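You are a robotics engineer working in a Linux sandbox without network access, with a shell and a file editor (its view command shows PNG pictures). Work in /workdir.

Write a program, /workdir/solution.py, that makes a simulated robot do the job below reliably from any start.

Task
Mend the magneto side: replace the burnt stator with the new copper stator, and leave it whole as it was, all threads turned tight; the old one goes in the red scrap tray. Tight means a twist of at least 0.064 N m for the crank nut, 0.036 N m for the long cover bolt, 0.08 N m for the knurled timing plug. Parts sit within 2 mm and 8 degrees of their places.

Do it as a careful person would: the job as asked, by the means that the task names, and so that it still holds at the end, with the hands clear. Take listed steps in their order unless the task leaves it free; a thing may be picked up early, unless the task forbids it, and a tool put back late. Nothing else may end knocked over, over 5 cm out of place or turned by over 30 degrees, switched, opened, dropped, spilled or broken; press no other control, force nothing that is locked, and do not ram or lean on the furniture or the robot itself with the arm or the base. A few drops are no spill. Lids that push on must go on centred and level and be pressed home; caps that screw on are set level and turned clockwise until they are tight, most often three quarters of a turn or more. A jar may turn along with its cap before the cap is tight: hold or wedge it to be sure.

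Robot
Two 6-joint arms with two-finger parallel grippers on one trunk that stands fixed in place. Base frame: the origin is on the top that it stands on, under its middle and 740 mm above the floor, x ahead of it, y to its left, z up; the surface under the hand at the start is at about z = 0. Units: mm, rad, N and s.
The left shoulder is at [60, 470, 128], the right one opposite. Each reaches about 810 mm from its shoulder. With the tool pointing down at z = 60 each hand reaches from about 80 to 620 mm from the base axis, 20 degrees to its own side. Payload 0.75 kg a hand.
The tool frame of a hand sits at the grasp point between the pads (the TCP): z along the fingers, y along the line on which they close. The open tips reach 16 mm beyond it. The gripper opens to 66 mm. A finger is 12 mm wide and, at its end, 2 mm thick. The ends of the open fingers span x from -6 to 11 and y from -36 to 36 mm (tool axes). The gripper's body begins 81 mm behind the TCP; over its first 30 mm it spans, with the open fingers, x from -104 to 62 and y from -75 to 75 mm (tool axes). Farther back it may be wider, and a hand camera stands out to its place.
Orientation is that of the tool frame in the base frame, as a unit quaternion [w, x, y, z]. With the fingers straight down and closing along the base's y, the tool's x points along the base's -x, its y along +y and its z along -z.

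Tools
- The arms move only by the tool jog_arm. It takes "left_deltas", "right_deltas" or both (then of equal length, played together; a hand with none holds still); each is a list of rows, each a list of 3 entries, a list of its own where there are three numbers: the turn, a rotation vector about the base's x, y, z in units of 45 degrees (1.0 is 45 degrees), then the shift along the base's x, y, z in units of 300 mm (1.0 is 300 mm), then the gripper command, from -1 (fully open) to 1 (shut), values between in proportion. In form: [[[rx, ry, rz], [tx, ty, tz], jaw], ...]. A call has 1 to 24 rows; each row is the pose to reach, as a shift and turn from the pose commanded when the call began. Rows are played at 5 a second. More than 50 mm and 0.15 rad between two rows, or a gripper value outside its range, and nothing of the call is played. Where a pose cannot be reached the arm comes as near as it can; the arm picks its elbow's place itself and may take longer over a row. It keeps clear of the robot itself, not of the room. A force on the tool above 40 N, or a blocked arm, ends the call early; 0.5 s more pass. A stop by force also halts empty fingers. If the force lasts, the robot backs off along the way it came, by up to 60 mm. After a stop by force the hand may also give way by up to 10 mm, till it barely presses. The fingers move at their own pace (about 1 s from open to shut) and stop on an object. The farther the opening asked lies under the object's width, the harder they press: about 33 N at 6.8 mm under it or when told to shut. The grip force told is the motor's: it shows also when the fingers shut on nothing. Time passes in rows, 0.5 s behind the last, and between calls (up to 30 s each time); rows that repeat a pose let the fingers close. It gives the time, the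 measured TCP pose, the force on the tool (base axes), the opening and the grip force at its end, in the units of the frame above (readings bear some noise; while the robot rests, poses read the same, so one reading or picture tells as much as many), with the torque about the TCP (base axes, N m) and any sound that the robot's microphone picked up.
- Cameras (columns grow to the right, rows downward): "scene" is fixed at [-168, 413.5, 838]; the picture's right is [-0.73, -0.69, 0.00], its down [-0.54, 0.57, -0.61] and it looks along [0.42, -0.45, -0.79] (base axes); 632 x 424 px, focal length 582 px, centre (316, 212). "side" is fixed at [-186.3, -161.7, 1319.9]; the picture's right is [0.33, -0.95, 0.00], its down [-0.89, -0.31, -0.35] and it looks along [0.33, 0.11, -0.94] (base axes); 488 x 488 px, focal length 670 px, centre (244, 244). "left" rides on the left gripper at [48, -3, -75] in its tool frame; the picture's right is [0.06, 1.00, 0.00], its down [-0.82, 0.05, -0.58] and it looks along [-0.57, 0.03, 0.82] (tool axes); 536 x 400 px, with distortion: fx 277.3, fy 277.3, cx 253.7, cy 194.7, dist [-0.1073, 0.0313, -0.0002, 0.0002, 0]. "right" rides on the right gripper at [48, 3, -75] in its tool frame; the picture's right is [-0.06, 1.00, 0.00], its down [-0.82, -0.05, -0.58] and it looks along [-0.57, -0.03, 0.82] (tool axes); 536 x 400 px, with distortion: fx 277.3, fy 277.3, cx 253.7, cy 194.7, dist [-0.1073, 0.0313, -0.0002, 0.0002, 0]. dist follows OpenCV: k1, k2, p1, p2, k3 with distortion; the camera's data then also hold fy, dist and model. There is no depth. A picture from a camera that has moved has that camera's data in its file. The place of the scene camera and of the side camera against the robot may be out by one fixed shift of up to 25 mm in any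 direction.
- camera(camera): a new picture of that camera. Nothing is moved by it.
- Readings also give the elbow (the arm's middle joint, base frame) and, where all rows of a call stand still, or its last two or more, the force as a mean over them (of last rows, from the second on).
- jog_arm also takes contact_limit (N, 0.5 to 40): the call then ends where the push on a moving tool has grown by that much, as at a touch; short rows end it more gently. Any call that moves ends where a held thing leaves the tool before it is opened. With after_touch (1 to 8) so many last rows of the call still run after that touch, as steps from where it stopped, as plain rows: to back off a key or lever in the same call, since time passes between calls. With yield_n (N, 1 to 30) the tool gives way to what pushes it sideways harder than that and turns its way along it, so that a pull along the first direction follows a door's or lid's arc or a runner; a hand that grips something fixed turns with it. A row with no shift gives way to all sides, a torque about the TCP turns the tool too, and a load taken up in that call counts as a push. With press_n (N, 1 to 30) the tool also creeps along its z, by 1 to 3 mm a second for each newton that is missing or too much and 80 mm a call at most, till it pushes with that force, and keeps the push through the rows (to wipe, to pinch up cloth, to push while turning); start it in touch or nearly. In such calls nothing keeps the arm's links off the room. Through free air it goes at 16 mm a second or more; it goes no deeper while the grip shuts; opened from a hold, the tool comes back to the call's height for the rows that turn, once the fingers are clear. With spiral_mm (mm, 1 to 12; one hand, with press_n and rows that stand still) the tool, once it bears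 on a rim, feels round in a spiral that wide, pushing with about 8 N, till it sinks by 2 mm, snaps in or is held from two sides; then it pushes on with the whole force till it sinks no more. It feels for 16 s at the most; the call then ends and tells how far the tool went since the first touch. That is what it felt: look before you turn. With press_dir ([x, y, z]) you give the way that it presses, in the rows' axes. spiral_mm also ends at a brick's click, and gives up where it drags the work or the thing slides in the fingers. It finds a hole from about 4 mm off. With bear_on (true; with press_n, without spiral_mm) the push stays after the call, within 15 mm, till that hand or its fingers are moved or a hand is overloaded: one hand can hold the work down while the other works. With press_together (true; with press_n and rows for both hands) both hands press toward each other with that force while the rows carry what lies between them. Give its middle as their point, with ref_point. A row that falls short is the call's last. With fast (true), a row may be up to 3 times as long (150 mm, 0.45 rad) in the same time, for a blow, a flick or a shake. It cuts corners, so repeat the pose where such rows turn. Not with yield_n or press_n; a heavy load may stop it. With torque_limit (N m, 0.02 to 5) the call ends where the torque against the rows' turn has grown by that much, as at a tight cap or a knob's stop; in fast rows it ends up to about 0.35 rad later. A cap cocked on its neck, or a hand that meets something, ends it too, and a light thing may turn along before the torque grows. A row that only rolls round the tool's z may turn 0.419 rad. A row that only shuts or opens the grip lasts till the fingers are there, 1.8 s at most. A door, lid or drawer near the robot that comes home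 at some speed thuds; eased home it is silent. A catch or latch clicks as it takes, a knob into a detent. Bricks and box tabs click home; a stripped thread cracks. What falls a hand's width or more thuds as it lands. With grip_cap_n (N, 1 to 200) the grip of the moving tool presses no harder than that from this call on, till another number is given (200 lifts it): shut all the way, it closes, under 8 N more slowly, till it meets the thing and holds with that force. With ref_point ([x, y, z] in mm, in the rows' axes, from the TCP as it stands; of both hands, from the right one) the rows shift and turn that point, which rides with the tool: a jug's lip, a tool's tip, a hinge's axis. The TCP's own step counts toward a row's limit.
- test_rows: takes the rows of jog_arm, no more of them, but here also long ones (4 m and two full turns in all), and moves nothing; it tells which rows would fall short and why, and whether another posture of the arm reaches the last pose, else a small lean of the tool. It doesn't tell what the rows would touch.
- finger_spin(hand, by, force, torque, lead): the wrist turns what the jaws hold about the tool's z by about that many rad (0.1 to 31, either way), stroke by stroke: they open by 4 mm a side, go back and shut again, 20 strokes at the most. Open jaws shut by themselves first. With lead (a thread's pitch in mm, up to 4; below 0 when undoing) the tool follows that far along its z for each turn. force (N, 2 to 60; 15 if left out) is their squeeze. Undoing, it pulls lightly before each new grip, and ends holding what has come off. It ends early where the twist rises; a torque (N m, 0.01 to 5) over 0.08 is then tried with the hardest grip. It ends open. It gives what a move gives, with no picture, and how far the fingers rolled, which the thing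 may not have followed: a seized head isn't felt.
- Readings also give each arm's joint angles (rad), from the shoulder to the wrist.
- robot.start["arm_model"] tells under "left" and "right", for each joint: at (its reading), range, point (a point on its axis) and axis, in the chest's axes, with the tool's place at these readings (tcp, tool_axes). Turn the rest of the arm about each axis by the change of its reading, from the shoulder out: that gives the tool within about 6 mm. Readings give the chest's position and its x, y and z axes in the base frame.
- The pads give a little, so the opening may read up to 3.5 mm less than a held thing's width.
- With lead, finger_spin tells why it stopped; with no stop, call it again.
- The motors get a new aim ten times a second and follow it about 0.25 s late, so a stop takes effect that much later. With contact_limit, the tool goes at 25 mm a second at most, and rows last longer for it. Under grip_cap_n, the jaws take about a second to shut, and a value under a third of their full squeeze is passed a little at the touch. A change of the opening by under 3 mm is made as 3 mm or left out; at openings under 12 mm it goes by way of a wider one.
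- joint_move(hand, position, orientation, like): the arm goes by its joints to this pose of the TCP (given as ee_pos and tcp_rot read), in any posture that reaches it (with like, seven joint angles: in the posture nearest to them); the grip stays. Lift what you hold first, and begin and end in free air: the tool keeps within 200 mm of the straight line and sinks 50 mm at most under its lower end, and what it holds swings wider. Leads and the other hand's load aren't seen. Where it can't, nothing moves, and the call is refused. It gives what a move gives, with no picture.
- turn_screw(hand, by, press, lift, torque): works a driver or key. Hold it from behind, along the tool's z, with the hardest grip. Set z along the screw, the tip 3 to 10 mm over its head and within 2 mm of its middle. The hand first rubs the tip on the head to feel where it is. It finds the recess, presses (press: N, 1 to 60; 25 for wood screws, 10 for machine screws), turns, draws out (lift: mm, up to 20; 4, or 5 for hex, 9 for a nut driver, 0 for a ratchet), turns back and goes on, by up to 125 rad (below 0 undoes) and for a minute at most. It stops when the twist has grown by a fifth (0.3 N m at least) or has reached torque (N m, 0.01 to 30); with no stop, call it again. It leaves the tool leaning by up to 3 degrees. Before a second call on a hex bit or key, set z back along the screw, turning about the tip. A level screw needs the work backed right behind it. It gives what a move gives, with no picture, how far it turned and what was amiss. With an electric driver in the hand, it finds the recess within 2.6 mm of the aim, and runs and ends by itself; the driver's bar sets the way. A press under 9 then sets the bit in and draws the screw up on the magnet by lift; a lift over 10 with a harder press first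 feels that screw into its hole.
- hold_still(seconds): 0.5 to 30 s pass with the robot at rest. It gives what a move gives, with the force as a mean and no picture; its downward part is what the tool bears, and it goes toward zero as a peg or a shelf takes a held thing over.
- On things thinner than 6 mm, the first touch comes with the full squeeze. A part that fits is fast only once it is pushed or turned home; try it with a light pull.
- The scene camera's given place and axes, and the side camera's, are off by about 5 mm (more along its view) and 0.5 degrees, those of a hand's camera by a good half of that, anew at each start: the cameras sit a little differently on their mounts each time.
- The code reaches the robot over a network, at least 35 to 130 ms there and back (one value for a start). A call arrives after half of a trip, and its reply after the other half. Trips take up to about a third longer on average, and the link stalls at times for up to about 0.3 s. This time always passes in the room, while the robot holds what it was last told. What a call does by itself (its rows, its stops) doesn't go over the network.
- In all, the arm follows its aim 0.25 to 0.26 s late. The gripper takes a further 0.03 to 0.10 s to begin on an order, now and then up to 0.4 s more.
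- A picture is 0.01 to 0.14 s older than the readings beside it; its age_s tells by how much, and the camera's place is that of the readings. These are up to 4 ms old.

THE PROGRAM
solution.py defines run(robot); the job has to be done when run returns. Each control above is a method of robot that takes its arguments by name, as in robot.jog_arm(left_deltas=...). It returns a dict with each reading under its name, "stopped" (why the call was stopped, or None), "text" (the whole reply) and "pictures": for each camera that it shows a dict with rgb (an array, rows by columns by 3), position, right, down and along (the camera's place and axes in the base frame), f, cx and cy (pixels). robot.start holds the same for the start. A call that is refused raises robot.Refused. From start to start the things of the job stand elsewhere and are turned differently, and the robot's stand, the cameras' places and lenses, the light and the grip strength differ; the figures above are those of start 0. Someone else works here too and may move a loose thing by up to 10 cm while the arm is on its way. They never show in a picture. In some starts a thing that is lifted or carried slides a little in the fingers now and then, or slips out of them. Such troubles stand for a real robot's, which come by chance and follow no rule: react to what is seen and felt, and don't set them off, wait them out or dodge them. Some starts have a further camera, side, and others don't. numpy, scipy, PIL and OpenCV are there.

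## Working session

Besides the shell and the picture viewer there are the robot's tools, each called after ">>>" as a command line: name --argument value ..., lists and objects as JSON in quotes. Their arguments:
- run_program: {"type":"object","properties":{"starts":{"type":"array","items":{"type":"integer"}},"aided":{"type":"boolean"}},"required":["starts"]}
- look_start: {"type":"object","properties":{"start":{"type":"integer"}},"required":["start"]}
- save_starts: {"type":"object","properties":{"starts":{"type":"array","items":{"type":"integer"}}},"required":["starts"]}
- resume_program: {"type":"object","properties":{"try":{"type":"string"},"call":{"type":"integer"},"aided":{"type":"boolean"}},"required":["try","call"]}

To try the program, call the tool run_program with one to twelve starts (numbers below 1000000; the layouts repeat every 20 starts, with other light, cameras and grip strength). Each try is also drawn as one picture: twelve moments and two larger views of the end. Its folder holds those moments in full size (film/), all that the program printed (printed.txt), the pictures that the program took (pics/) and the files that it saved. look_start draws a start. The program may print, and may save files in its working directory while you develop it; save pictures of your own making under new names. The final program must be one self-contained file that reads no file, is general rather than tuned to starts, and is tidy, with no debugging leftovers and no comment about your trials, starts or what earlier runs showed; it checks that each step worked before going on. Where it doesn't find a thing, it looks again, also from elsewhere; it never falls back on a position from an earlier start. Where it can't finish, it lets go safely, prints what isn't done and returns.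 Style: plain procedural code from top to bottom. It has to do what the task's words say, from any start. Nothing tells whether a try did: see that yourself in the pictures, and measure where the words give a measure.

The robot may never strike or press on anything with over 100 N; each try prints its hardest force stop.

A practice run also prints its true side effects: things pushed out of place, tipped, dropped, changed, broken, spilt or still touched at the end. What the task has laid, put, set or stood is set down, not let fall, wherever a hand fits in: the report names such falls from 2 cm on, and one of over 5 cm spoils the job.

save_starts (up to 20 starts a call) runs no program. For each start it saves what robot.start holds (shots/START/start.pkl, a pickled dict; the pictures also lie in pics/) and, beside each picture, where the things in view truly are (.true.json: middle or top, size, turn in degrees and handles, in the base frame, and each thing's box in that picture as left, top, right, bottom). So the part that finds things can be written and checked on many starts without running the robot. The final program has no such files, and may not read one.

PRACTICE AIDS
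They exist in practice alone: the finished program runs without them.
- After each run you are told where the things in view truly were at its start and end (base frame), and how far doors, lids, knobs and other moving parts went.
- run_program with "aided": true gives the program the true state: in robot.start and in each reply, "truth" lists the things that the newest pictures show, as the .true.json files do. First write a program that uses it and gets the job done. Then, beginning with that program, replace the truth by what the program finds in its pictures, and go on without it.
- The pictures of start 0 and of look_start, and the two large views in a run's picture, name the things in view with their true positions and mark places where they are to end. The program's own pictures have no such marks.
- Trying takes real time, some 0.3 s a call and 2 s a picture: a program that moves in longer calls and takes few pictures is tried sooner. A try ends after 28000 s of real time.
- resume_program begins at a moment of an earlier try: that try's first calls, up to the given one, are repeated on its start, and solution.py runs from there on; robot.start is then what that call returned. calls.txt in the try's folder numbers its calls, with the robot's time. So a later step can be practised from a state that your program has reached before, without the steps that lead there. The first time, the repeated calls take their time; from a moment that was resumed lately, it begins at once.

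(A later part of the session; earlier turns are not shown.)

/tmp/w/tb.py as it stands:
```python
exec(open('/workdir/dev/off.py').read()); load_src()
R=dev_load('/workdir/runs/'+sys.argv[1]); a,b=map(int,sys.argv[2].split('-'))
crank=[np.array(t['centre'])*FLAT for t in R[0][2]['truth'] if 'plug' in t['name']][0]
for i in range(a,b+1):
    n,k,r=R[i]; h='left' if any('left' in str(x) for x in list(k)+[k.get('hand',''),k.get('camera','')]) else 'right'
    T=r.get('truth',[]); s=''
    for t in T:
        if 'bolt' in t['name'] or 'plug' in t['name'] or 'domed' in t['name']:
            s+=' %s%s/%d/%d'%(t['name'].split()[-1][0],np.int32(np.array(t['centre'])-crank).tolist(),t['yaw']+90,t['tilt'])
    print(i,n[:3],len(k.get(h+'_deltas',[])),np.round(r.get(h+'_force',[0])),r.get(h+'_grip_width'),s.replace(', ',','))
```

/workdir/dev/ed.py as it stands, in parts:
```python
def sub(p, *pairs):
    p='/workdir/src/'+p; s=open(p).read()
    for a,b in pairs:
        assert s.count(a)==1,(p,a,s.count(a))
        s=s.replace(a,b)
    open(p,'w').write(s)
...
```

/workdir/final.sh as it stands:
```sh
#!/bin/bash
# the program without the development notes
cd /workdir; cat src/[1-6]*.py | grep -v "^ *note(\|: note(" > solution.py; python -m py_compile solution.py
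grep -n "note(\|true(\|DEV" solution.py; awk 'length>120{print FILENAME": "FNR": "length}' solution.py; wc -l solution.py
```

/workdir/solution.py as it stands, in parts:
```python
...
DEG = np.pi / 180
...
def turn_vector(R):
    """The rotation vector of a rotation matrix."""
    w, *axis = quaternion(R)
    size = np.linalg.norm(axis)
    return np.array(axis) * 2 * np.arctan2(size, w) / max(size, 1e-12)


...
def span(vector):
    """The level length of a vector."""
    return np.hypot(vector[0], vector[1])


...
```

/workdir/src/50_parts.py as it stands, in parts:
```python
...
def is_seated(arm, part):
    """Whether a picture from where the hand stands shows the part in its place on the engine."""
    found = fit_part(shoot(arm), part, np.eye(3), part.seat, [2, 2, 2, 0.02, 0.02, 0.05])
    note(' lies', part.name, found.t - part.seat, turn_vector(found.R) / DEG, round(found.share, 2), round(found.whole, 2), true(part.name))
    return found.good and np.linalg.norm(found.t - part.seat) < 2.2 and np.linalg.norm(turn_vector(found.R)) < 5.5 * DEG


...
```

>>> run_program --starts '[511,512,513,514,515,516,517,518,519,520,521,522]' --aided true

```text
start 511: the program ran to its end; ended at 1857 s after 1114 calls; force stops 0; side effects: none; picture: runs/075_start511/film.png
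truly, at the start (base frame, mm): small sprocket middle [220.0, -122.0, 69.0], turned -90.0 degrees; domed magneto cover middle [194.0, 19.0, 94.0], turned -90.0 degrees; neutral switch middle [150.0, -115.0, 64.0], turned -90.0 degrees; copper stator middle [113.0, -267.0, 8.0], turned -42.0 degrees; sprocket collar middle [220.0, -122.0, 81.0], turned -90.0 degrees; long cover bolt middle [266.0, -28.0, 88.0], turned -90.0 degrees; long cover bolt middle [192.0, 90.0, 88.0], turned -90.0 degrees; long cover bolt middle [127.0, -32.0, 88.0], turned -90.0 degrees; knurled timing plug middle [195.0, 10.0, 130.0], turned -90.0 degrees; mag scrap top [116.0, 236.0, 4.0], turned -104.0 degrees; leaflet middle [449.0, 65.0, 133.0], turned -86.0 degrees; red scrap tray middle [116.0, 236.0, 11.0], turned -104.0 degrees
truly, at the end (base frame, mm): small sprocket middle [220.0, -122.0, 69.0], turned -90.0 degrees; domed magneto cover middle [194.0, 18.0, 94.0], turned -90.0 degrees; neutral switch middle [150.0, -115.0, 64.0], turned -90.0 degrees; copper stator middle [195.0, 10.0, 66.0], turned -91.0 degrees; sprocket collar middle [220.0, -122.0, 81.0], turned -90.0 degrees; long cover bolt middle [266.0, -28.0, 88.0], turned 99.0 degrees; long cover bolt middle [192.0, 90.0, 88.0], turned 60.0 degrees; long cover bolt middle [127.0, -32.0, 88.0], turned -97.0 degrees; knurled timing plug middle [194.0, 10.0, 130.0], turned -90.0 degrees; burnt stator middle [117.0, 232.0, 12.0], turned -89.0 degrees; mag scrap top [116.0, 236.0, 4.0], turned -104.0 degrees; red scrap tray middle [116.0, 236.0, 11.0], turned -104.0 degrees
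The stator is replaced and the engine is whole again.

start 512: the program ran to its end; ended at 1559 s after 947 calls; force stops 0; side effects: none; picture: runs/075_start512/film.png
truly, at the start (base frame, mm): small sprocket middle [270.0, -172.0, 69.0], turned -90.0 degrees; domed magneto cover middle [244.0, -31.0, 94.0], turned -90.0 degrees; neutral switch middle [200.0, -165.0, 64.0], turned -90.0 degrees; copper stator middle [77.0, -273.0, 8.0], turned -135.0 degrees; sprocket collar middle [270.0, -172.0, 81.0], turned -90.0 degrees; long cover bolt middle [316.0, -78.0, 88.0], turned -90.0 degrees; long cover bolt middle [242.0, 40.0, 88.0], turned -90.0 degrees; long cover bolt middle [177.0, -82.0, 88.0], turned -90.0 degrees; knurled timing plug middle [245.0, -40.0, 130.0], turned -90.0 degrees; mag scrap top [218.0, 167.0, 4.0], turned -70.0 degrees; leaflet middle [543.0, -57.0, 133.0], turned -95.0 degrees; red scrap tray middle [218.0, 167.0, 11.0], turned -70.0 degrees
truly, at the end (base frame, mm): small sprocket middle [270.0, -172.0, 69.0], turned -90.0 degrees; domed magneto cover middle [245.0, -31.0, 94.0], turned -90.0 degrees; neutral switch middle [200.0, -165.0, 64.0], turned -90.0 degrees; copper stator middle [245.0, -40.0, 66.0], turned -90.0 degrees; sprocket collar middle [270.0, -172.0, 81.0], turned -90.0 degrees; long cover bolt middle [316.0, -78.0, 88.0], turned 82.0 degrees; long cover bolt middle [242.0, 40.0, 88.0], turned 79.0 degrees; long cover bolt middle [177.0, -82.0, 88.0], turned -63.0 degrees; knurled timing plug middle [246.0, -40.0, 130.0], turned -90.0 degrees; burnt stator middle [215.0, 166.0, 12.0], turned -91.0 degrees; mag scrap top [218.0, 167.0, 4.0], turned -71.0 degrees; red scrap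 tray middle [218.0, 167.0, 11.0], turned -71.0 degrees
The stator is replaced and the engine is whole again.

start 513: the program ran to its end; ended at 1635 s after 1009 calls; force stops 1, the hardest at 40 N; side effects: none; picture: runs/075_start513/film.png
truly, at the start (base frame, mm): small sprocket middle [220.0, -122.0, 69.0], turned -90.0 degrees; domed magneto cover middle [194.0, 19.0, 94.0], turned -90.0 degrees; neutral switch middle [150.0, -115.0, 64.0], turned -90.0 degrees; copper stator middle [139.0, -290.0, 8.0], turned -44.0 degrees; sprocket collar middle [220.0, -122.0, 81.0], turned -90.0 degrees; long cover bolt middle [266.0, -27.0, 88.0], turned -90.0 degrees; long cover bolt middle [192.0, 90.0, 88.0], turned -90.0 degrees; long cover bolt middle [127.0, -32.0, 88.0], turned -90.0 degrees; knurled timing plug middle [195.0, 10.0, 130.0], turned -90.0 degrees; mag scrap top [283.0, 243.0, 4.0], turned -87.0 degrees; leaflet middle [444.0, -108.0, 133.0], turned -77.0 degrees; red scrap tray middle [283.0, 243.0, 11.0], turned -87.0 degrees
truly, at the end (base frame, mm): small sprocket middle [220.0, -122.0, 69.0], turned -90.0 degrees; domed magneto cover middle [194.0, 18.0, 94.0], turned -90.0 degrees; neutral switch middle [150.0, -115.0, 64.0], turned -90.0 degrees; copper stator middle [195.0, 10.0, 66.0], turned -90.0 degrees; sprocket collar middle [220.0, -122.0, 81.0], turned -90.0 degrees; long cover bolt middle [266.0, -27.0, 88.0], turned 170.0 degrees; long cover bolt middle [192.0, 90.0, 88.0], turned 71.0 degrees; long cover bolt middle [127.0, -32.0, 88.0], turned -117.0 degrees; knurled timing plug middle [195.0, 9.0, 130.0], turned -90.0 degrees; burnt stator middle [288.0, 243.0, 12.0], turned -87.0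 degrees; mag scrap top [283.0, 243.0, 4.0], turned -87.0 degrees; red scrap tray middle [283.0, 243.0, 11.0], turned -87.0 degrees; leaflet middle [444.0, -108.0, 133.0], turned -77.0 degrees
The stator is replaced and the engine is whole again.

start 514: the program ran to its end; ended at 1559 s after 910 calls; force stops 0; side effects: none; picture: runs/075_start514/film.png
truly, at the start (base frame, mm): small sprocket middle [270.0, -72.0, 69.0], turned -90.0 degrees; domed magneto cover middle [244.0, 69.0, 94.0], turned -90.0 degrees; neutral switch middle [200.0, -65.0, 64.0], turned -90.0 degrees; copper stator middle [122.0, -194.0, 8.0], turned -21.0 degrees; sprocket collar middle [270.0, -72.0, 81.0], turned -90.0 degrees; long cover bolt middle [316.0, 22.0, 88.0], turned -90.0 degrees; long cover bolt middle [242.0, 140.0, 88.0], turned -90.0 degrees; long cover bolt middle [177.0, 18.0, 88.0], turned -90.0 degrees; knurled timing plug middle [245.0, 60.0, 130.0], turned -90.0 degrees; mag scrap top [189.0, 297.0, 4.0], turned -72.0 degrees; red scrap tray middle [189.0, 297.0, 11.0], turned -72.0 degrees; leaflet middle [494.0, 50.0, 133.0], turned -94.0 degrees
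truly, at the end (base frame, mm): small sprocket middle [270.0, -72.0, 69.0], turned -90.0 degrees; domed magneto cover middle [245.0, 68.0, 94.0], turned -90.0 degrees; neutral switch middle [200.0, -65.0, 64.0], turned -90.0 degrees; copper stator middle [245.0, 60.0, 66.0], turned -90.0 degrees; sprocket collar middle [270.0, -72.0, 81.0], turned -90.0 degrees; long cover bolt middle [316.0, 22.0, 88.0], turned 91.0 degrees; long cover bolt middle [242.0, 140.0, 88.0], turned 88.0 degrees; long cover bolt middle [177.0, 18.0, 88.0], turned 66.0 degrees; knurled timing plug middle [246.0, 59.0, 130.0], turned -90.0 degrees; burnt stator middle [190.0, 294.0, 12.0], turned -91.0 degrees; mag scrap top [189.0, 297.0, 4.0], turned -72.0 degrees; red scrap tray middle [189.0, 297.0, 11.0], turned -72.0 degrees
The stator is replaced and the engine is whole again.

start 515: the program ran to its end; ended at 1548 s after 951 calls; force stops 0; side effects: none; picture: runs/075_start515/film.png
truly, at the start (base frame, mm): small sprocket middle [220.0, -72.0, 69.0], turned -90.0 degrees; domed magneto cover middle [194.0, 69.0, 94.0], turned -90.0 degrees; neutral switch middle [150.0, -65.0, 64.0], turned -90.0 degrees; copper stator middle [99.0, -218.0, 8.0], turned 17.0 degrees; sprocket collar middle [220.0, -72.0, 81.0], turned -90.0 degrees; long cover bolt middle [266.0, 22.0, 88.0], turned -90.0 degrees; long cover bolt middle [192.0, 140.0, 88.0], turned -90.0 degrees; long cover bolt middle [127.0, 18.0, 88.0], turned -90.0 degrees; knurled timing plug middle [195.0, 60.0, 130.0], turned -90.0 degrees; mag scrap top [223.0, 324.0, 4.0], turned -96.0 degrees; leaflet middle [402.0, 12.0, 133.0], turned -86.0 degrees; red scrap tray middle [223.0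, 324.0, 11.0], turned -96.0 degrees
truly, at the end (base frame, mm): small sprocket middle [220.0, -72.0, 69.0], turned -90.0 degrees; domed magneto cover middle [194.0, 69.0, 94.0], turned -90.0 degrees; neutral switch middle [150.0, -65.0, 64.0], turned -90.0 degrees; copper stator middle [195.0, 60.0, 66.0], turned -90.0 degrees; sprocket collar middle [220.0, -72.0, 81.0], turned -90.0 degrees; long cover bolt middle [266.0, 22.0, 88.0], turned 90.0 degrees; long cover bolt middle [192.0, 140.0, 88.0], turned 93.0 degrees; long cover bolt middle [127.0, 18.0, 88.0], turned 70.0 degrees; knurled timing plug middle [195.0, 60.0, 130.0], turned -90.0 degrees; burnt stator middle [227.0, 324.0, 12.0], turned -90.0 degrees; mag scrap top [223.0, 324.0, 4.0], turned -96.0 degrees; red scrap tray middle [223.0, 324.0, 11.0], turned -96.0 degrees
The stator is replaced and the engine is whole again.

start 516: the program ran to its end; ended at 1545 s after 931 calls; force stops 0; side effects: none; picture: runs/075_start516/film.png
truly, at the start (base frame, mm): small sprocket middle [270.0, -72.0, 69.0], turned -90.0 degrees; domed magneto cover middle [244.0, 69.0, 94.0], turned -90.0 degrees; neutral switch middle [200.0, -65.0, 64.0], turned -90.0 degrees; copper stator middle [61.0, -233.0, 8.0], turned 158.0 degrees; sprocket collar middle [270.0, -72.0, 81.0], turned -90.0 degrees; long cover bolt middle [316.0, 23.0, 88.0], turned -90.0 degrees; long cover bolt middle [242.0, 140.0, 88.0], turned -90.0 degrees; long cover bolt middle [177.0, 18.0, 88.0], turned -90.0 degrees; knurled timing plug middle [245.0, 60.0, 130.0], turned -90.0 degrees; mag scrap top [210.0, 274.0, 4.0], turned -95.0 degrees; red scrap tray middle [210.0, 274.0, 11.0], turned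 -95.0 degrees; leaflet middle [513.0, -98.0, 133.0], turned -88.0 degrees
truly, at the end (base frame, mm): small sprocket middle [270.0, -72.0, 69.0], turned -90.0 degrees; domed magneto cover middle [244.0, 69.0, 94.0], turned -90.0 degrees; neutral switch middle [200.0, -65.0, 64.0], turned -90.0 degrees; copper stator middle [245.0, 60.0, 66.0], turned -90.0 degrees; sprocket collar middle [270.0, -72.0, 81.0], turned -90.0 degrees; long cover bolt middle [316.0, 23.0, 88.0], turned 70.0 degrees; long cover bolt middle [242.0, 140.0, 88.0], turned 84.0 degrees; long cover bolt middle [177.0, 18.0, 88.0], turned 73.0 degrees; knurled timing plug middle [245.0, 60.0, 130.0], turned -90.0 degrees; burnt stator middle [211.0, 275.0, 12.0], turned -90.0 degrees; mag scrap top [210.0, 274.0, 4.0], turned -95.0 degrees; red scrap tray middle [210.0, 274.0, 11.0], turned -95.0 degrees
The stator is replaced and the engine is whole again.

start 517: the program ran to its end; ended at 1660 s after 965 calls; force stops 0; side effects: none; picture: runs/075_start517/film.png
truly, at the start (base frame, mm): small sprocket middle [220.0, -172.0, 69.0], turned -90.0 degrees; domed magneto cover middle [194.0, -31.0, 94.0], turned -90.0 degrees; neutral switch middle [150.0, -165.0, 64.0], turned -90.0 degrees; copper stator middle [97.0, -286.0, 8.0], turned 107.0 degrees; sprocket collar middle [220.0, -172.0, 81.0], turned -90.0 degrees; long cover bolt middle [266.0, -77.0, 88.0], turned -90.0 degrees; long cover bolt middle [192.0, 40.0, 88.0], turned -90.0 degrees; long cover bolt middle [127.0, -82.0, 88.0], turned -90.0 degrees; knurled timing plug middle [195.0, -40.0, 130.0], turned -90.0 degrees; mag scrap top [205.0, 167.0, 4.0], turned -91.0 degrees; leaflet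 middle [442.0, -168.0, 133.0], turned -81.0 degrees; red scrap tray middle [205.0, 167.0, 11.0], turned -91.0 degrees
truly, at the end (base frame, mm): small sprocket middle [220.0, -172.0, 69.0], turned -90.0 degrees; domed magneto cover middle [194.0, -32.0, 94.0], turned -90.0 degrees; neutral switch middle [150.0, -165.0, 64.0], turned -90.0 degrees; copper stator middle [195.0, -40.0, 66.0], turned -90.0 degrees; sprocket collar middle [220.0, -172.0, 81.0], turned -90.0 degrees; long cover bolt middle [266.0, -77.0, 88.0], turned 127.0 degrees; long cover bolt middle [192.0, 40.0, 88.0], turned 42.0 degrees; long cover bolt middle [127.0, -82.0, 88.0], turned 107.0 degrees; knurled timing plug middle [195.0, -40.0, 130.0], turned -90.0 degrees; burnt stator middle [205.0, 167.0, 12.0], turned -90.0 degrees; mag scrap top [205.0, 167.0, 4.0], turned -91.0 degrees; leaflet middle [442.0, -168.0, 133.0], turned -81.0 degrees; red scrap tray middle [205.0, 167.0, 11.0], turned -91.0 degrees
Trying again, because the flywheel left the fingers.
The stator is replaced and the engine is whole again.

start 518: the program ran to its end; ended at 1837 s after 1086 calls; force stops 0; side effects: none; picture: runs/075_start518/film.png
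truly, at the start (base frame, mm): small sprocket middle [220.0, -122.0, 69.0], turned -90.0 degrees; domed magneto cover middle [194.0, 19.0, 94.0], turned -90.0 degrees; neutral switch middle [150.0, -115.0, 64.0], turned -90.0 degrees; copper stator middle [83.0, -246.0, 8.0], turned -126.0 degrees; sprocket collar middle [220.0, -122.0, 81.0], turned -90.0 degrees; long cover bolt middle [266.0, -27.0, 88.0], turned -90.0 degrees; long cover bolt middle [192.0, 90.0, 88.0], turned -90.0 degrees; long cover bolt middle [127.0, -32.0, 88.0], turned -90.0 degrees; knurled timing plug middle [195.0, 10.0, 130.0], turned -90.0 degrees; mag scrap top [161.0, 241.0, 4.0], turned -109.0 degrees; leaflet middle [483.0, 63.0, 133.0], turned -98.0 degrees; red scrap tray middle [161.0, 241.0, 11.0], turned -109.0 degrees
truly, at the end (base frame, mm): small sprocket middle [220.0, -122.0, 69.0], turned -90.0 degrees; domed magneto cover middle [194.0, 18.0, 94.0], turned -90.0 degrees; neutral switch middle [150.0, -115.0, 64.0], turned -90.0 degrees; copper stator middle [195.0, 10.0, 66.0], turned -90.0 degrees; sprocket collar middle [220.0, -122.0, 81.0], turned -90.0 degrees; long cover bolt middle [266.0, -27.0, 88.0], turned 92.0 degrees; long cover bolt middle [192.0, 90.0, 88.0], turned 39.0 degrees; long cover bolt middle [127.0, -32.0, 88.0], turned -63.0 degrees; knurled timing plug middle [195.0, 10.0, 130.0], turned -90.0 degrees; burnt stator middle [169.0, 232.0, 12.0], turned -96.0 degrees; mag scrap top [161.0, 240.0, 4.0], turned -109.0 degrees; red scrap tray middle [161.0, 240.0, 11.0], turned -109.0 degrees
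Trying again, because the flywheel left the fingers.
The stator is replaced and the engine is whole again.

start 519: the program ran to its end; ended at 1703 s after 1033 calls; force stops 0; side effects: none; picture: runs/075_start519/film.png
truly, at the start (base frame, mm): small sprocket middle [220.0, -122.0, 69.0], turned -90.0 degrees; domed magneto cover middle [194.0, 19.0, 94.0], turned -90.0 degrees; neutral switch middle [150.0, -115.0, 64.0], turned -90.0 degrees; copper stator middle [91.0, -296.0, 8.0], turned 107.0 degrees; sprocket collar middle [220.0, -122.0, 81.0], turned -90.0 degrees; long cover bolt middle [266.0, -27.0, 88.0], turned -90.0 degrees; long cover bolt middle [192.0, 90.0, 88.0], turned -90.0 degrees; long cover bolt middle [127.0, -32.0, 88.0], turned -90.0 degrees; knurled timing plug middle [195.0, 10.0, 130.0], turned -90.0 degrees; mag scrap top [169.0, 278.0, 4.0], turned -76.0 degrees; leaflet middle [479.0, -59.0, 133.0], turned -95.0 degrees; red scrap tray middle [169.0, 278.0, 11.0], turned -76.0 degrees
truly, at the end (base frame, mm): small sprocket middle [220.0, -122.0, 69.0], turned -90.0 degrees; domed magneto cover middle [194.0, 18.0, 94.0], turned -90.0 degrees; neutral switch middle [150.0, -115.0, 64.0], turned -90.0 degrees; copper stator middle [195.0, 10.0, 66.0], turned -90.0 degrees; sprocket collar middle [220.0, -122.0, 81.0], turned -90.0 degrees; long cover bolt middle [266.0, -27.0, 88.0], turned 104.0 degrees; long cover bolt middle [192.0, 90.0, 88.0], turned 77.0 degrees; long cover bolt middle [127.0, -32.0, 88.0], turned -46.0 degrees; knurled timing plug middle [195.0, 9.0, 130.0], turned -90.0 degrees; burnt stator middle [172.0, 276.0, 12.0], turned -88.0 degrees; mag scrap top [169.0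, 278.0, 4.0], turned -76.0 degrees; red scrap tray middle [169.0, 278.0, 11.0], turned -76.0 degrees
Trying again, because the flywheel left the fingers.
Trying again, because the flywheel left the fingers.
Trying again, because the flywheel left the fingers.
The stator is replaced and the engine is whole again.

start 520: the program ran to its end; ended at 1480 s after 868 calls; force stops 0; side effects: none; picture: runs/075_start520/film.png
truly, at the start (base frame, mm): small sprocket middle [270.0, -72.0, 69.0], turned -90.0 degrees; domed magneto cover middle [244.0, 69.0, 94.0], turned -90.0 degrees; neutral switch middle [200.0, -65.0, 64.0], turned -90.0 degrees; copper stator middle [178.0, -263.0, 8.0], turned -18.0 degrees; sprocket collar middle [270.0, -72.0, 81.0], turned -90.0 degrees; long cover bolt middle [316.0, 23.0, 88.0], turned -90.0 degrees; long cover bolt middle [242.0, 140.0, 88.0], turned -90.0 degrees; long cover bolt middle [177.0, 18.0, 88.0], turned -90.0 degrees; knurled timing plug middle [245.0, 60.0, 130.0], turned -90.0 degrees; mag scrap top [314.0, 249.0, 4.0], turned -108.0 degrees; red scrap tray middle [314.0, 249.0, 11.0], turned -108.0 degrees; leaflet middle [530.0, -85.0, 133.0], turned -80.0 degrees
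truly, at the end (base frame, mm): small sprocket middle [270.0, -72.0, 69.0], turned -90.0 degrees; domed magneto cover middle [244.0, 68.0, 94.0], turned -90.0 degrees; neutral switch middle [200.0, -65.0, 64.0], turned -90.0 degrees; copper stator middle [245.0, 60.0, 66.0], turned -90.0 degrees; sprocket collar middle [270.0, -72.0, 81.0], turned -90.0 degrees; long cover bolt middle [316.0, 23.0, 88.0], turned 99.0 degrees; long cover bolt middle [242.0, 140.0, 88.0], turned 140.0 degrees; long cover bolt middle [177.0, 18.0, 88.0], turned 67.0 degrees; knurled timing plug middle [245.0, 60.0, 130.0], turned -90.0 degrees; burnt stator middle [314.0, 244.0, 12.0], turned -90.0 degrees; mag scrap top [314.0, 249.0, 4.0], turned -108.0 degrees; red scrap tray middle [314.0, 249.0, 11.0], turned -108.0 degrees
The stator is replaced and the engine is whole again.

start 521: the program ran to its end; ended at 1431 s after 871 calls; force stops 0; side effects: none; picture: runs/075_start521/film.png
truly, at the start (base frame, mm): small sprocket middle [270.0, -72.0, 69.0], turned -90.0 degrees; domed magneto cover middle [244.0, 69.0, 94.0], turned -90.0 degrees; neutral switch middle [200.0, -65.0, 64.0], turned -90.0 degrees; copper stator middle [101.0, -218.0, 8.0], turned -178.0 degrees; sprocket collar middle [270.0, -72.0, 81.0], turned -90.0 degrees; long cover bolt middle [316.0, 23.0, 88.0], turned -90.0 degrees; long cover bolt middle [242.0, 140.0, 88.0], turned -90.0 degrees; long cover bolt middle [177.0, 18.0, 88.0], turned -90.0 degrees; knurled timing plug middle [245.0, 60.0, 130.0], turned -90.0 degrees; mag scrap top [315.0, 306.0, 4.0], turned -82.0 degrees; leaflet middle [475.0, -77.0, 133.0], turned -83.0 degrees; red scrap tray middle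 [315.0, 306.0, 11.0], turned -82.0 degrees
truly, at the end (base frame, mm): small sprocket middle [270.0, -72.0, 69.0], turned -90.0 degrees; domed magneto cover middle [245.0, 69.0, 94.0], turned -90.0 degrees; neutral switch middle [200.0, -65.0, 64.0], turned -90.0 degrees; copper stator middle [245.0, 60.0, 66.0], turned -90.0 degrees; sprocket collar middle [270.0, -72.0, 81.0], turned -90.0 degrees; long cover bolt middle [316.0, 23.0, 88.0], turned 79.0 degrees; long cover bolt middle [242.0, 140.0, 88.0], turned -92.0 degrees; long cover bolt middle [177.0, 18.0, 88.0], turned 71.0 degrees; knurled timing plug middle [246.0, 60.0, 130.0], turned -90.0 degrees; burnt stator middle [318.0, 304.0, 12.0], turned -91.0 degrees; red scrap tray middle [315.0, 306.0, 11.0], turned -82.0 degrees
The stator is replaced and the engine is whole again.

start 522: the program ran to its end; ended at 1593 s after 982 calls; force stops 0; side effects: none; picture: runs/075_start522/film.png
truly, at the start (base frame, mm): small sprocket middle [220.0, -122.0, 69.0], turned -90.0 degrees; domed magneto cover middle [194.0, 19.0, 94.0], turned -90.0 degrees; neutral switch middle [150.0, -115.0, 64.0], turned -90.0 degrees; copper stator middle [107.0, -226.0, 8.0], turned 70.0 degrees; sprocket collar middle [220.0, -122.0, 81.0], turned -90.0 degrees; long cover bolt middle [266.0, -27.0, 88.0], turned -90.0 degrees; long cover bolt middle [192.0, 90.0, 88.0], turned -90.0 degrees; long cover bolt middle [127.0, -32.0, 88.0], turned -90.0 degrees; knurled timing plug middle [195.0, 10.0, 130.0], turned -90.0 degrees; mag scrap top [226.0, 229.0, 4.0], turned -86.0 degrees; leaflet middle [446.0, -118.0, 133.0], turned -87.0 degrees; red scrap tray middle [226.0,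 229.0, 11.0], turned -86.0 degrees
truly, at the end (base frame, mm): small sprocket middle [220.0, -122.0, 69.0], turned -90.0 degrees; domed magneto cover middle [194.0, 19.0, 94.0], turned -90.0 degrees; neutral switch middle [150.0, -115.0, 64.0], turned -90.0 degrees; copper stator middle [195.0, 10.0, 66.0], turned -90.0 degrees; sprocket collar middle [220.0, -122.0, 81.0], turned -90.0 degrees; long cover bolt middle [266.0, -27.0, 88.0], turned 89.0 degrees; long cover bolt middle [192.0, 90.0, 88.0], turned 74.0 degrees; long cover bolt middle [127.0, -32.0, 88.0], turned -96.0 degrees; knurled timing plug middle [195.0, 10.0, 130.0], turned -90.0 degrees; burnt stator middle [224.0, 225.0, 12.0], turned -90.0 degrees; mag scrap top [226.0, 229.0, 4.0], turned -86.0 degrees; red scrap tray middle [226.0, 229.0, 11.0], turned -86.0 degrees; leaflet middle [446.0, -118.0, 133.0], turned -87.0 degrees
The stator is replaced and the engine is whole again.
```

```bash
cd /workdir; python /tmp/w/audit.py 075 | cut -c1-150; grep "LOST\|STOP\|MISS\|STUCK\|REFUSED\|out of reach\|thud" runs/075*/log.txt | sed 's/runs.075_start//; s/.log.txt//; s/the commanded pose is now the measured one//' | cut -c1-170 | head -40
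```

```text
again copper stator share    n  25 lo 0.12 0.61 0.68 (075_513:473) med 0.75 hi 0.81 0.82 (075_520:438)
again copper stator whole    n  25 lo 0.12 0.60 0.67 (075_513:473) med 0.74 hi 0.81 0.82 (075_520:438)
again cover share            n  24 lo 0.83 0.85 0.87 (075_518:751) med 0.94 hi 0.98 0.98 (075_520:651)
again cover whole            n  24 lo 0.54 0.56 0.57 (075_518:751) med 0.65 hi 0.74 0.76 (075_519:772)
again crank nut share        n  24 lo 0.90 0.92 0.92 (075_517:616) med 0.95 hi 1.00 1.00 (075_522:627)
again crank nut whole        n  24 lo 0.90 0.92 0.92 (075_517:616) med 0.95 hi 1.00 1.00 (075_522:627)
again flywheel share         n  34 lo 0.77 0.79 0.83 (075_517:534) med 0.93 hi 0.98 0.98 (075_519:404)
again flywheel whole         n  34 lo 0.60 0.63 0.70 (075_517:534) med 0.84 hi 0.95 0.98 (075_519:404)
again washer share           n  24 lo 0.77 0.79 0.80 (075_516:583) med 0.85 hi 0.98 0.98 (075_519:617)
again washer whole           n  24 lo 0.77 0.79 0.80 (075_516:583) med 0.85 hi 0.98 0.98 (075_519:617)
down burnt stator            n  12 lo -0.90 -0.90 -0.80 (075_516:450) med -0.35 hi 0.20 0.50 (075_519:482)
down cover                   n  12 lo -1.90 -1.10 -0.30 (075_513:281) med 0.30 hi 2.60 2.70 (075_519:264)
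down crank nut               n  12 lo -1.60 -1.40 -1.10 (075_513:369) med -0.40 hi 0.10 3.10 (075_519:347)
down flywheel                n  12 lo -1.30 -1.00 -1.00 (075_519:453) med -0.15 hi 2.10 2.40 (075_512:386)
down washer                  n  12 lo -1.60 -0.80 -0.80 (075_512:361) med -0.10 hi 0.20 1.20 (075_519:376)
fingers                      n  24 lo 6.00 7.00 7.00 (075_513:33) med 7.00 hi 7.00 7.00 (075_522:33)
guess burnt stator share     n  12 lo 0.73 0.78 0.79 (075_521:432) med 0.81 hi 0.83 0.85 (075_515:444)
guess burnt stator whole     n  12 lo 0.73 0.74 0.78 (075_521:432) med 0.81 hi 0.83 0.85 (075_515:444)
guess copper stator share    n  13 lo 0.65 0.65 0.67 (075_511:489) med 0.72 hi 0.79 0.79 (075_515:457)
guess copper stator whole    n  13 lo 0.65 0.65 0.67 (075_511:489) med 0.72 hi 0.79 0.79 (075_515:457)
guess cover share            n  12 lo 0.88 0.88 0.89 (075_513:745) med 0.92 hi 0.95 0.96 (075_511:734)
guess cover whole            n  12 lo 0.83 0.86 0.87 (075_515:674) med 0.88 hi 0.92 0.95 (075_517:703)
guess crank nut share        n  12 lo 0.89 0.89 0.90 (075_513:646) med 0.97 hi 0.98 0.98 (075_520:547)
guess crank nut whole        n  12 lo 0.89 0.89 0.90 (075_513:646) med 0.97 hi 0.98 0.98 (075_520:547)
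guess flywheel share         n  20 lo 0.86 0.88 0.90 (075_521:494) med 0.92 hi 0.95 0.96 (075_517:385)
guess flywheel whole         n  20 lo 0.86 0.87 0.87 (075_521:494) med 0.91 hi 0.95 0.96 (075_517:385)
guess washer share           n  12 lo 0.95 0.96 0.98 (075_513:608) med 0.99 hi 1.00 1.00 (075_522:554)
guess washer whole           n  12 lo 0.95 0.96 0.98 (075_513:608) med 0.99 hi 1.00 1.00 (075_522:554)
hold copper stator share     n  26 lo 0.49 0.51 0.52 (075_519:528) med 0.61 hi 0.68 0.72 (075_519:523)
hold cover share             n  24 lo 0.74 0.78 0.79 (075_517:717) med 0.90 hi 0.98 0.98 (075_520:661)
hold crank nut share         n  12 lo 0.72 0.85 0.98 (075_519:666) med 1.00 hi 1.00 1.00 (075_522:631)
hold flywheel share          n  29 lo 0.72 0.74 0.76 (075_514:517) med 0.85 hi 0.92 0.92 (075_519:584)
hold washer share            n  12 lo 0.65 0.72 0.75 (075_518:625) med 0.81 hi 0.95 0.96 (075_513:621)
left cover bolt              n  36 lo 0.10 0.10 0.10 (075_515:849) med 0.30 hi 0.50 0.80 (075_511:1018)
left crank nut               n  12 lo -0.60 -0.50 -0.50 (075_516:680) med -0.40 hi -0.30 -0.30 (075_515:666)
left timing plug             n  12 lo 0.00 0.00 0.00 (075_511:1106) med 0.00 hi 0.00 0.00 (075_522:974)
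lies copper stator share     n  12 lo 0.66 0.69 0.70 (075_517:521) med 0.73 hi 0.78 0.80 (075_512:472)
lies copper stator shift     n  12 lo 0.09 0.19 0.22 (075_515:505) med 0.28 hi 0.83 1.94 (075_516:529)
lies copper stator turn      n  12 lo 0.15 0.35 0.44 (075_521:487) med 0.58 hi 0.78 0.94 (075_519:546)
lies copper stator whole     n  12 lo 0.66 0.69 0.70 (075_517:521) med 0.72 hi 0.78 0.80 (075_512:472)
lies cover share             n  12 lo 0.82 0.86 0.88 (075_518:776) med 0.92 hi 0.95 0.98 (075_512:675)
lies cover shift             n  12 lo 0.27 0.46 0.51 (075_522:726) med 0.62 hi 1.07 1.13 (075_514:707)
lies cover turn              n  12 lo 0.09 0.19 0.21 (075_511:765) med 0.27 hi 0.61 1.00 (075_521:690)
lies cover whole             n  12 lo 0.60 0.67 0.68 (075_518:776) med 0.69 hi 0.74 0.75 (075_519:800)
lies flywheel share          n  12 lo 0.83 0.86 0.91 (075_513:602) med 0.95 hi 0.97 0.98 (075_515:543)
lies flywheel shift          n  12 lo 0.31 0.32 0.51 (075_512:509) med 0.71 hi 0.89 1.03 (075_515:543)
lies flywheel turn           n  12 lo 0.16 0.21 0.25 (075_519:608) med 0.39 hi 0.64 1.03 (075_513:602)
lies flywheel whole          n  12 lo 0.82 0.82 0.86 (075_513:602) med 0.90 hi 0.93 0.97 (075_519:608)
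pinch                        n  13 lo 22.00 22.00 22.10 (075_517:602) med 22.30 hi 23.70 28.60 (075_513:636)
press                        n  37 lo 8.00 8.00 8.00 (075_511:532) med 12.00 hi 15.00 18.00 (075_519:541)
pull cover bolt rise         n  36 lo 5.70 6.30 6.40 (075_512:225) med 7.60 hi 9.00 10.80 (075_516:244)
pull cover bolt undone       n  36 lo 7.10 7.10 7.10 (075_513:131) med 7.70 hi 7.70 7.70 (075_522:257)
pull crank nut rise          n  12 lo 5.70 5.90 5.90 (075_519:338) med 7.10 hi 7.80 8.20 (075_520:326)
pull crank nut undone        n  12 lo 8.60 8.60 8.60 (075_511:369) med 8.60 hi 8.60 8.60 (075_522:363)
rests copper stator          n  14 lo -0.50 0.10 0.30 (075_513:549) med 0.75 hi 9.90 10.40 (075_516:505)
rests cover                  n  12 lo -1.20 -1.00 -0.70 (075_518:770) med 1.00 hi 1.30 1.50 (075_521:684)
rests crank nut              n  12 lo -0.90 0.00 -0.00 (075_519:677) med 0.35 hi 4.50 4.50 (075_512:582)
rests flywheel               n  12 lo -0.60 -0.40 -0.40 (075_517:553) med -0.30 hi -0.20 -0.00 (075_519:603)
rests washer                 n  12 lo -0.50 -0.40 -0.30 (075_514:573) med -0.30 hi -0.00 0.10 (075_513:631)
shut burnt stator            n  12 lo 56.40 56.60 56.70 (075_515:426) med 56.80 hi 57.00 57.00 (075_522:442)
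shut copper stator           n  12 lo 56.40 56.60 56.60 (075_518:537) med 56.75 hi 57.40 57.40 (075_519:522)
shut cover                   n  24 lo 27.60 27.60 27.70 (075_517:231) med 27.80 hi 28.60 28.60 (075_516:702)
shut crank nut               n  24 lo 15.90 15.90 15.90 (075_512:324) med 16.10 hi 17.50 18.70 (075_519:665)
shut flywheel                n  29 lo 27.10 27.10 27.30 (075_522:416) med 28.50 hi 28.60 28.70 (075_517:397)
shut washer                  n  26 lo 22.00 22.00 22.10 (075_517:350) med 22.60 hi 27.50 27.60 (075_517:345)
sight count                  n 324 lo 59.00 59.00 64.00 (075_511:1025) med 156.00 hi 229.00 234.00 (075_519:356)
sight share                  n 324 lo 0.75 0.75 0.77 (075_513:794) med 0.93 hi 1.00 1.00 (075_522:466)
survey copper                n  12 lo 0.35 0.35 0.43 (075_513:50) med 0.56 hi 0.64 0.65 (075_522:50)
survey tray                  n  12 lo 0.64 0.67 0.79 (075_514:50) med 0.93 hi 0.98 0.99 (075_517:50)
tray                         n  24 lo 0.33 0.35 0.35 (075_522:448) med 0.66 hi 0.98 0.99 (075_512:395)
513:[255 431] STOP stopped in row 1 (left hand): the force on the tool passed its limit at 40 N (the readings are from after the 
517:[377 684] STOP stopped in row 4 (right hand): the held thing left the tool; 
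517:[378 685] LOST the flywheel left the fingers [ -0.25   4.8  136.47] T[0, 0, 75] y7 t0
518:[428 773] STOP stopped in row 6 (right hand): the held thing left the tool; 
518:[429 774] LOST the flywheel left the fingers [ 186.28 -257.12   63.89] T[171, -248, 19] y0 t0
519:[393 678] STOP stopped in row 3 (left hand): the held thing left the tool; 
519:[394 679] LOST the flywheel left the fingers [  2.26  -3.41 125.02] T[0, 0, 75] y9 t0
519:[419 713] STOP stopped in row 4 (left hand): the held thing left the tool; 
519:[420 713] LOST the flywheel left the fingers [-77.72  68.95 166.14] T[-21, 19, 92] y8 t30
519:[565 951] STOP stopped in row 4 (left hand): the held thing left the tool; 
519:[566 952] LOST the flywheel left the fingers [-159.09  143.57  167.14] T[-178, 159, 19] y1 t0
```

```bash
cd /workdir; awk -F'[][ ]' '$2>=230 && $2<=283' runs/075_start513/log.txt | cut -c1-190; echo; awk -F'[][ ]' '$2>=490 && $2<=530' runs/075_start516/log.txt | cut -c1-170; echo; python /tmp/w/tb.py 075_start513 250-262 | cut -c1-170
```

```text
[253 429] pull cover bolt 7.7 7.5 8.8 T[71, -37, 94] y-172 t0 T[-2, 79, 102] y176 t0 T[-68, -42, 94] y-30 t0
[255 431] STOP stopped in row 1 (left hand): the force on the tool passed its limit at 40 N (the readings are from after the 
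[258 435] == take off the cover
[261 439] sight left 8 150 0.83 [-0.11 -0.15 -0.17] [0.17 0.12 0.04]
[268 448] shut cover 27.9 [  1.52  -1.71 144.47] T[0, 8, 94] y0 t0
[272 458] lifted cover [  1.48  -1.36 214.47] T[0, 8, 164] y0 t1
[281 473] down cover -1.9 T[143, 422, 34] y0 t0

[490 825]  hold copper stator [-1.06 -0.16  0.54] [ 0.71 -3.73 -0.49] 0.59 0.53 T[2, -1, 123] y0 t4
[502 841]  over copper stator [-2.29  1.66 97.71] T[0, 0, 84] y-1 t1
[505 845]  rests copper stator 10.4 [-2.06  1.79 91.04] T[0, 0, 77] y0 t3
[507 846]  hold copper stator [-0.84 -0.19  0.71] [ 0.1  -4.65 -0.04] 0.58 0.51 T[0, -1, 88] y0 t3
[513 854]  over copper stator [-1.94  2.73 97.23] T[0, 0, 83] y0 t2
[521 863]  rests copper stator 0.5 [-2.02  2.89 81.65] T[0, 0, 68] y0 t1
[522 865]  press 8 [-1.78  2.46 80.77] [-0.9, -2.0, 10.5] T[0, 0, 67] y0 t1
[523 866]  press 12 [-1.81  2.31 80.81] [1.1, 5.3, 20.4] T[0, 0, 67] y0 t1
[524 868] heard: snap
[524 868]  press 15 [-1.89  2.3  80.34] [-6.4, -19.5, 20.0] T[0, 0, 66] y0 t0
[529 872]  lies copper stator [1.25 1.42 0.45] [ 0.19 -0.43  0.31] 0.76 0.76 T[0, 0, 66] y0 t0
[529 872] == refit the flywheel

250 jog 4 [-0. -1. -0.] 19.7  c[-1,9,94]/0/0 b[71,-37,94]/188/0 b[-3,80,94]/235/0 b[-68,-42,94]/-30/0 p[0,0,130]/0/0
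251 jog 1 [-1. -1.  1.] 9.0  c[-1,9,94]/0/0 b[71,-37,94]/188/0 b[-2,80,94]/226/0 b[-68,-42,94]/-30/0 p[0,0,130]/0/0
252 jog 14 [-0. -0.  2.] 8.8  c[-1,9,94]/0/0 b[71,-37,94]/188/0 b[-3,80,94]/176/0 b[-68,-42,94]/-30/0 p[0,0,130]/0/0
253 jog 3 [ 4. -8. -0.] 8.8  c[-1,8,94]/0/0 b[71,-37,94]/188/0 b[-2,79,102]/176/0 b[-68,-42,94]/-30/0 p[0,0,130]/0/0
254 jog 3 [-1.  5.  1.] 8.8  c[-1,8,94]/0/0 b[71,-37,94]/188/0 b[-2,79,96]/176/0 b[-68,-42,94]/-30/0 p[0,0,130]/0/0
255 jog 1 [ 0. -2.  0.] 19.7  c[-1,8,94]/0/0 b[71,-37,94]/188/0 b[-3,80,94]/167/0 b[-68,-42,94]/-30/0 p[0,0,130]/0/0
256 joi 0 [-1.  1. -1.] 12.7  c[-1,8,94]/0/0 b[71,-37,94]/188/0 b[-3,80,94]/167/0 b[-68,-42,94]/-30/0 p[0,0,130]/0/0
257 jog 4 [-2.  3. -6.] 19.7  c[-1,8,94]/0/0 b[71,-37,94]/188/0 b[-3,80,94]/167/0 b[-68,-42,94]/-30/0 p[0,0,130]/0/0
258 jog 7 [-0. -0. -4.] 19.7  c[-1,8,94]/0/0 b[71,-37,94]/188/0 b[-3,80,94]/167/0 b[-68,-42,94]/-30/0 p[0,0,130]/0/0
259 jog 1 [ 0. -1. -2.] 65.9  c[-1,8,94]/0/0 b[71,-37,94]/188/0 b[-3,80,94]/167/0 b[-68,-42,94]/-30/0 p[0,0,130]/0/0
260 jog 6 [-5. 16. -7.] 65.9  c[-1,8,94]/0/0 b[71,-37,94]/188/0 b[-3,80,94]/167/0 b[-68,-42,94]/-30/0 p[0,0,130]/0/0
261 cam 0 [0] None  c[-1,8,94]/0/0 b[71,-37,94]/188/0 b[-3,80,94]/167/0 b[-68,-42,94]/-30/0 p[0,0,130]/0/0
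262 jog 1 [-4. 13. -5.] 46.1  c[-1,8,94]/0/0 b[71,-37,94]/188/0 b[-3,80,94]/167/0 b[-68,-42,94]/-30/0 p[0,0,130]/0/0
```

```bash
cd /workdir; python - <<'E'
exec(open('dev/ed.py').read())
sub('50_parts.py',("""    return found.good and np.linalg.norm(found.t - part.seat) < 2.2 and np.linalg.norm(turn_vector(found.R)) < 5.5 * DEG""",
"""    miss = found.t - part.seat
    return found.good and span(miss) < 3.5 and abs(miss[2]) < 2.2 and np.linalg.norm(turn_vector(found.R)) < 5.5 * DEG"""))
E
grep -h " lies " runs/0[4-7]*/log.txt | python -c "
import sys,re,numpy as np
for l in sys.stdin:
    v=[float(x) for x in re.findall(r'-?\d+\.?\d*',l.split('lies')[1].split(' T[')[0])]
    if len(v)>=8 and (np.linalg.norm(v[:3])>1.5 or v[6]<0.6): print(l.strip()[:130])
" | sort -u | head -20; ./final.sh; cp solution.py /tmp/final_076.py; ./build.sh
```

```text
[499 855]  lies copper stator [ 0.61 -0.21 -0.22] [ 0.44 -0.34 -0.46] 0.54 0.54 T[0, 0, 66] y-1 t0
[529 872]  lies copper stator [1.25 1.42 0.45] [ 0.19 -0.43  0.31] 0.76 0.76 T[0, 0, 66] y0 t0
[699 1122]  lies cover [0.25 0.69 4.21] [-0.39 -0.16 -1.1 ] 0.38 0.29 T[-1, 15, 100] y-1 t7
[711 1138]  lies cover [0.27 1.68 3.11] [-0.34  0.31 -1.2 ] 0.31 0.24 T[0, 16, 100] y-1 t7
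[927 1442]  lies cover [1.42 1.35 1.59] [ 0.61 -0.03  3.9 ] 0.22 0.17 T[0, 19, 99] y4 t4
1930 solution.py
```

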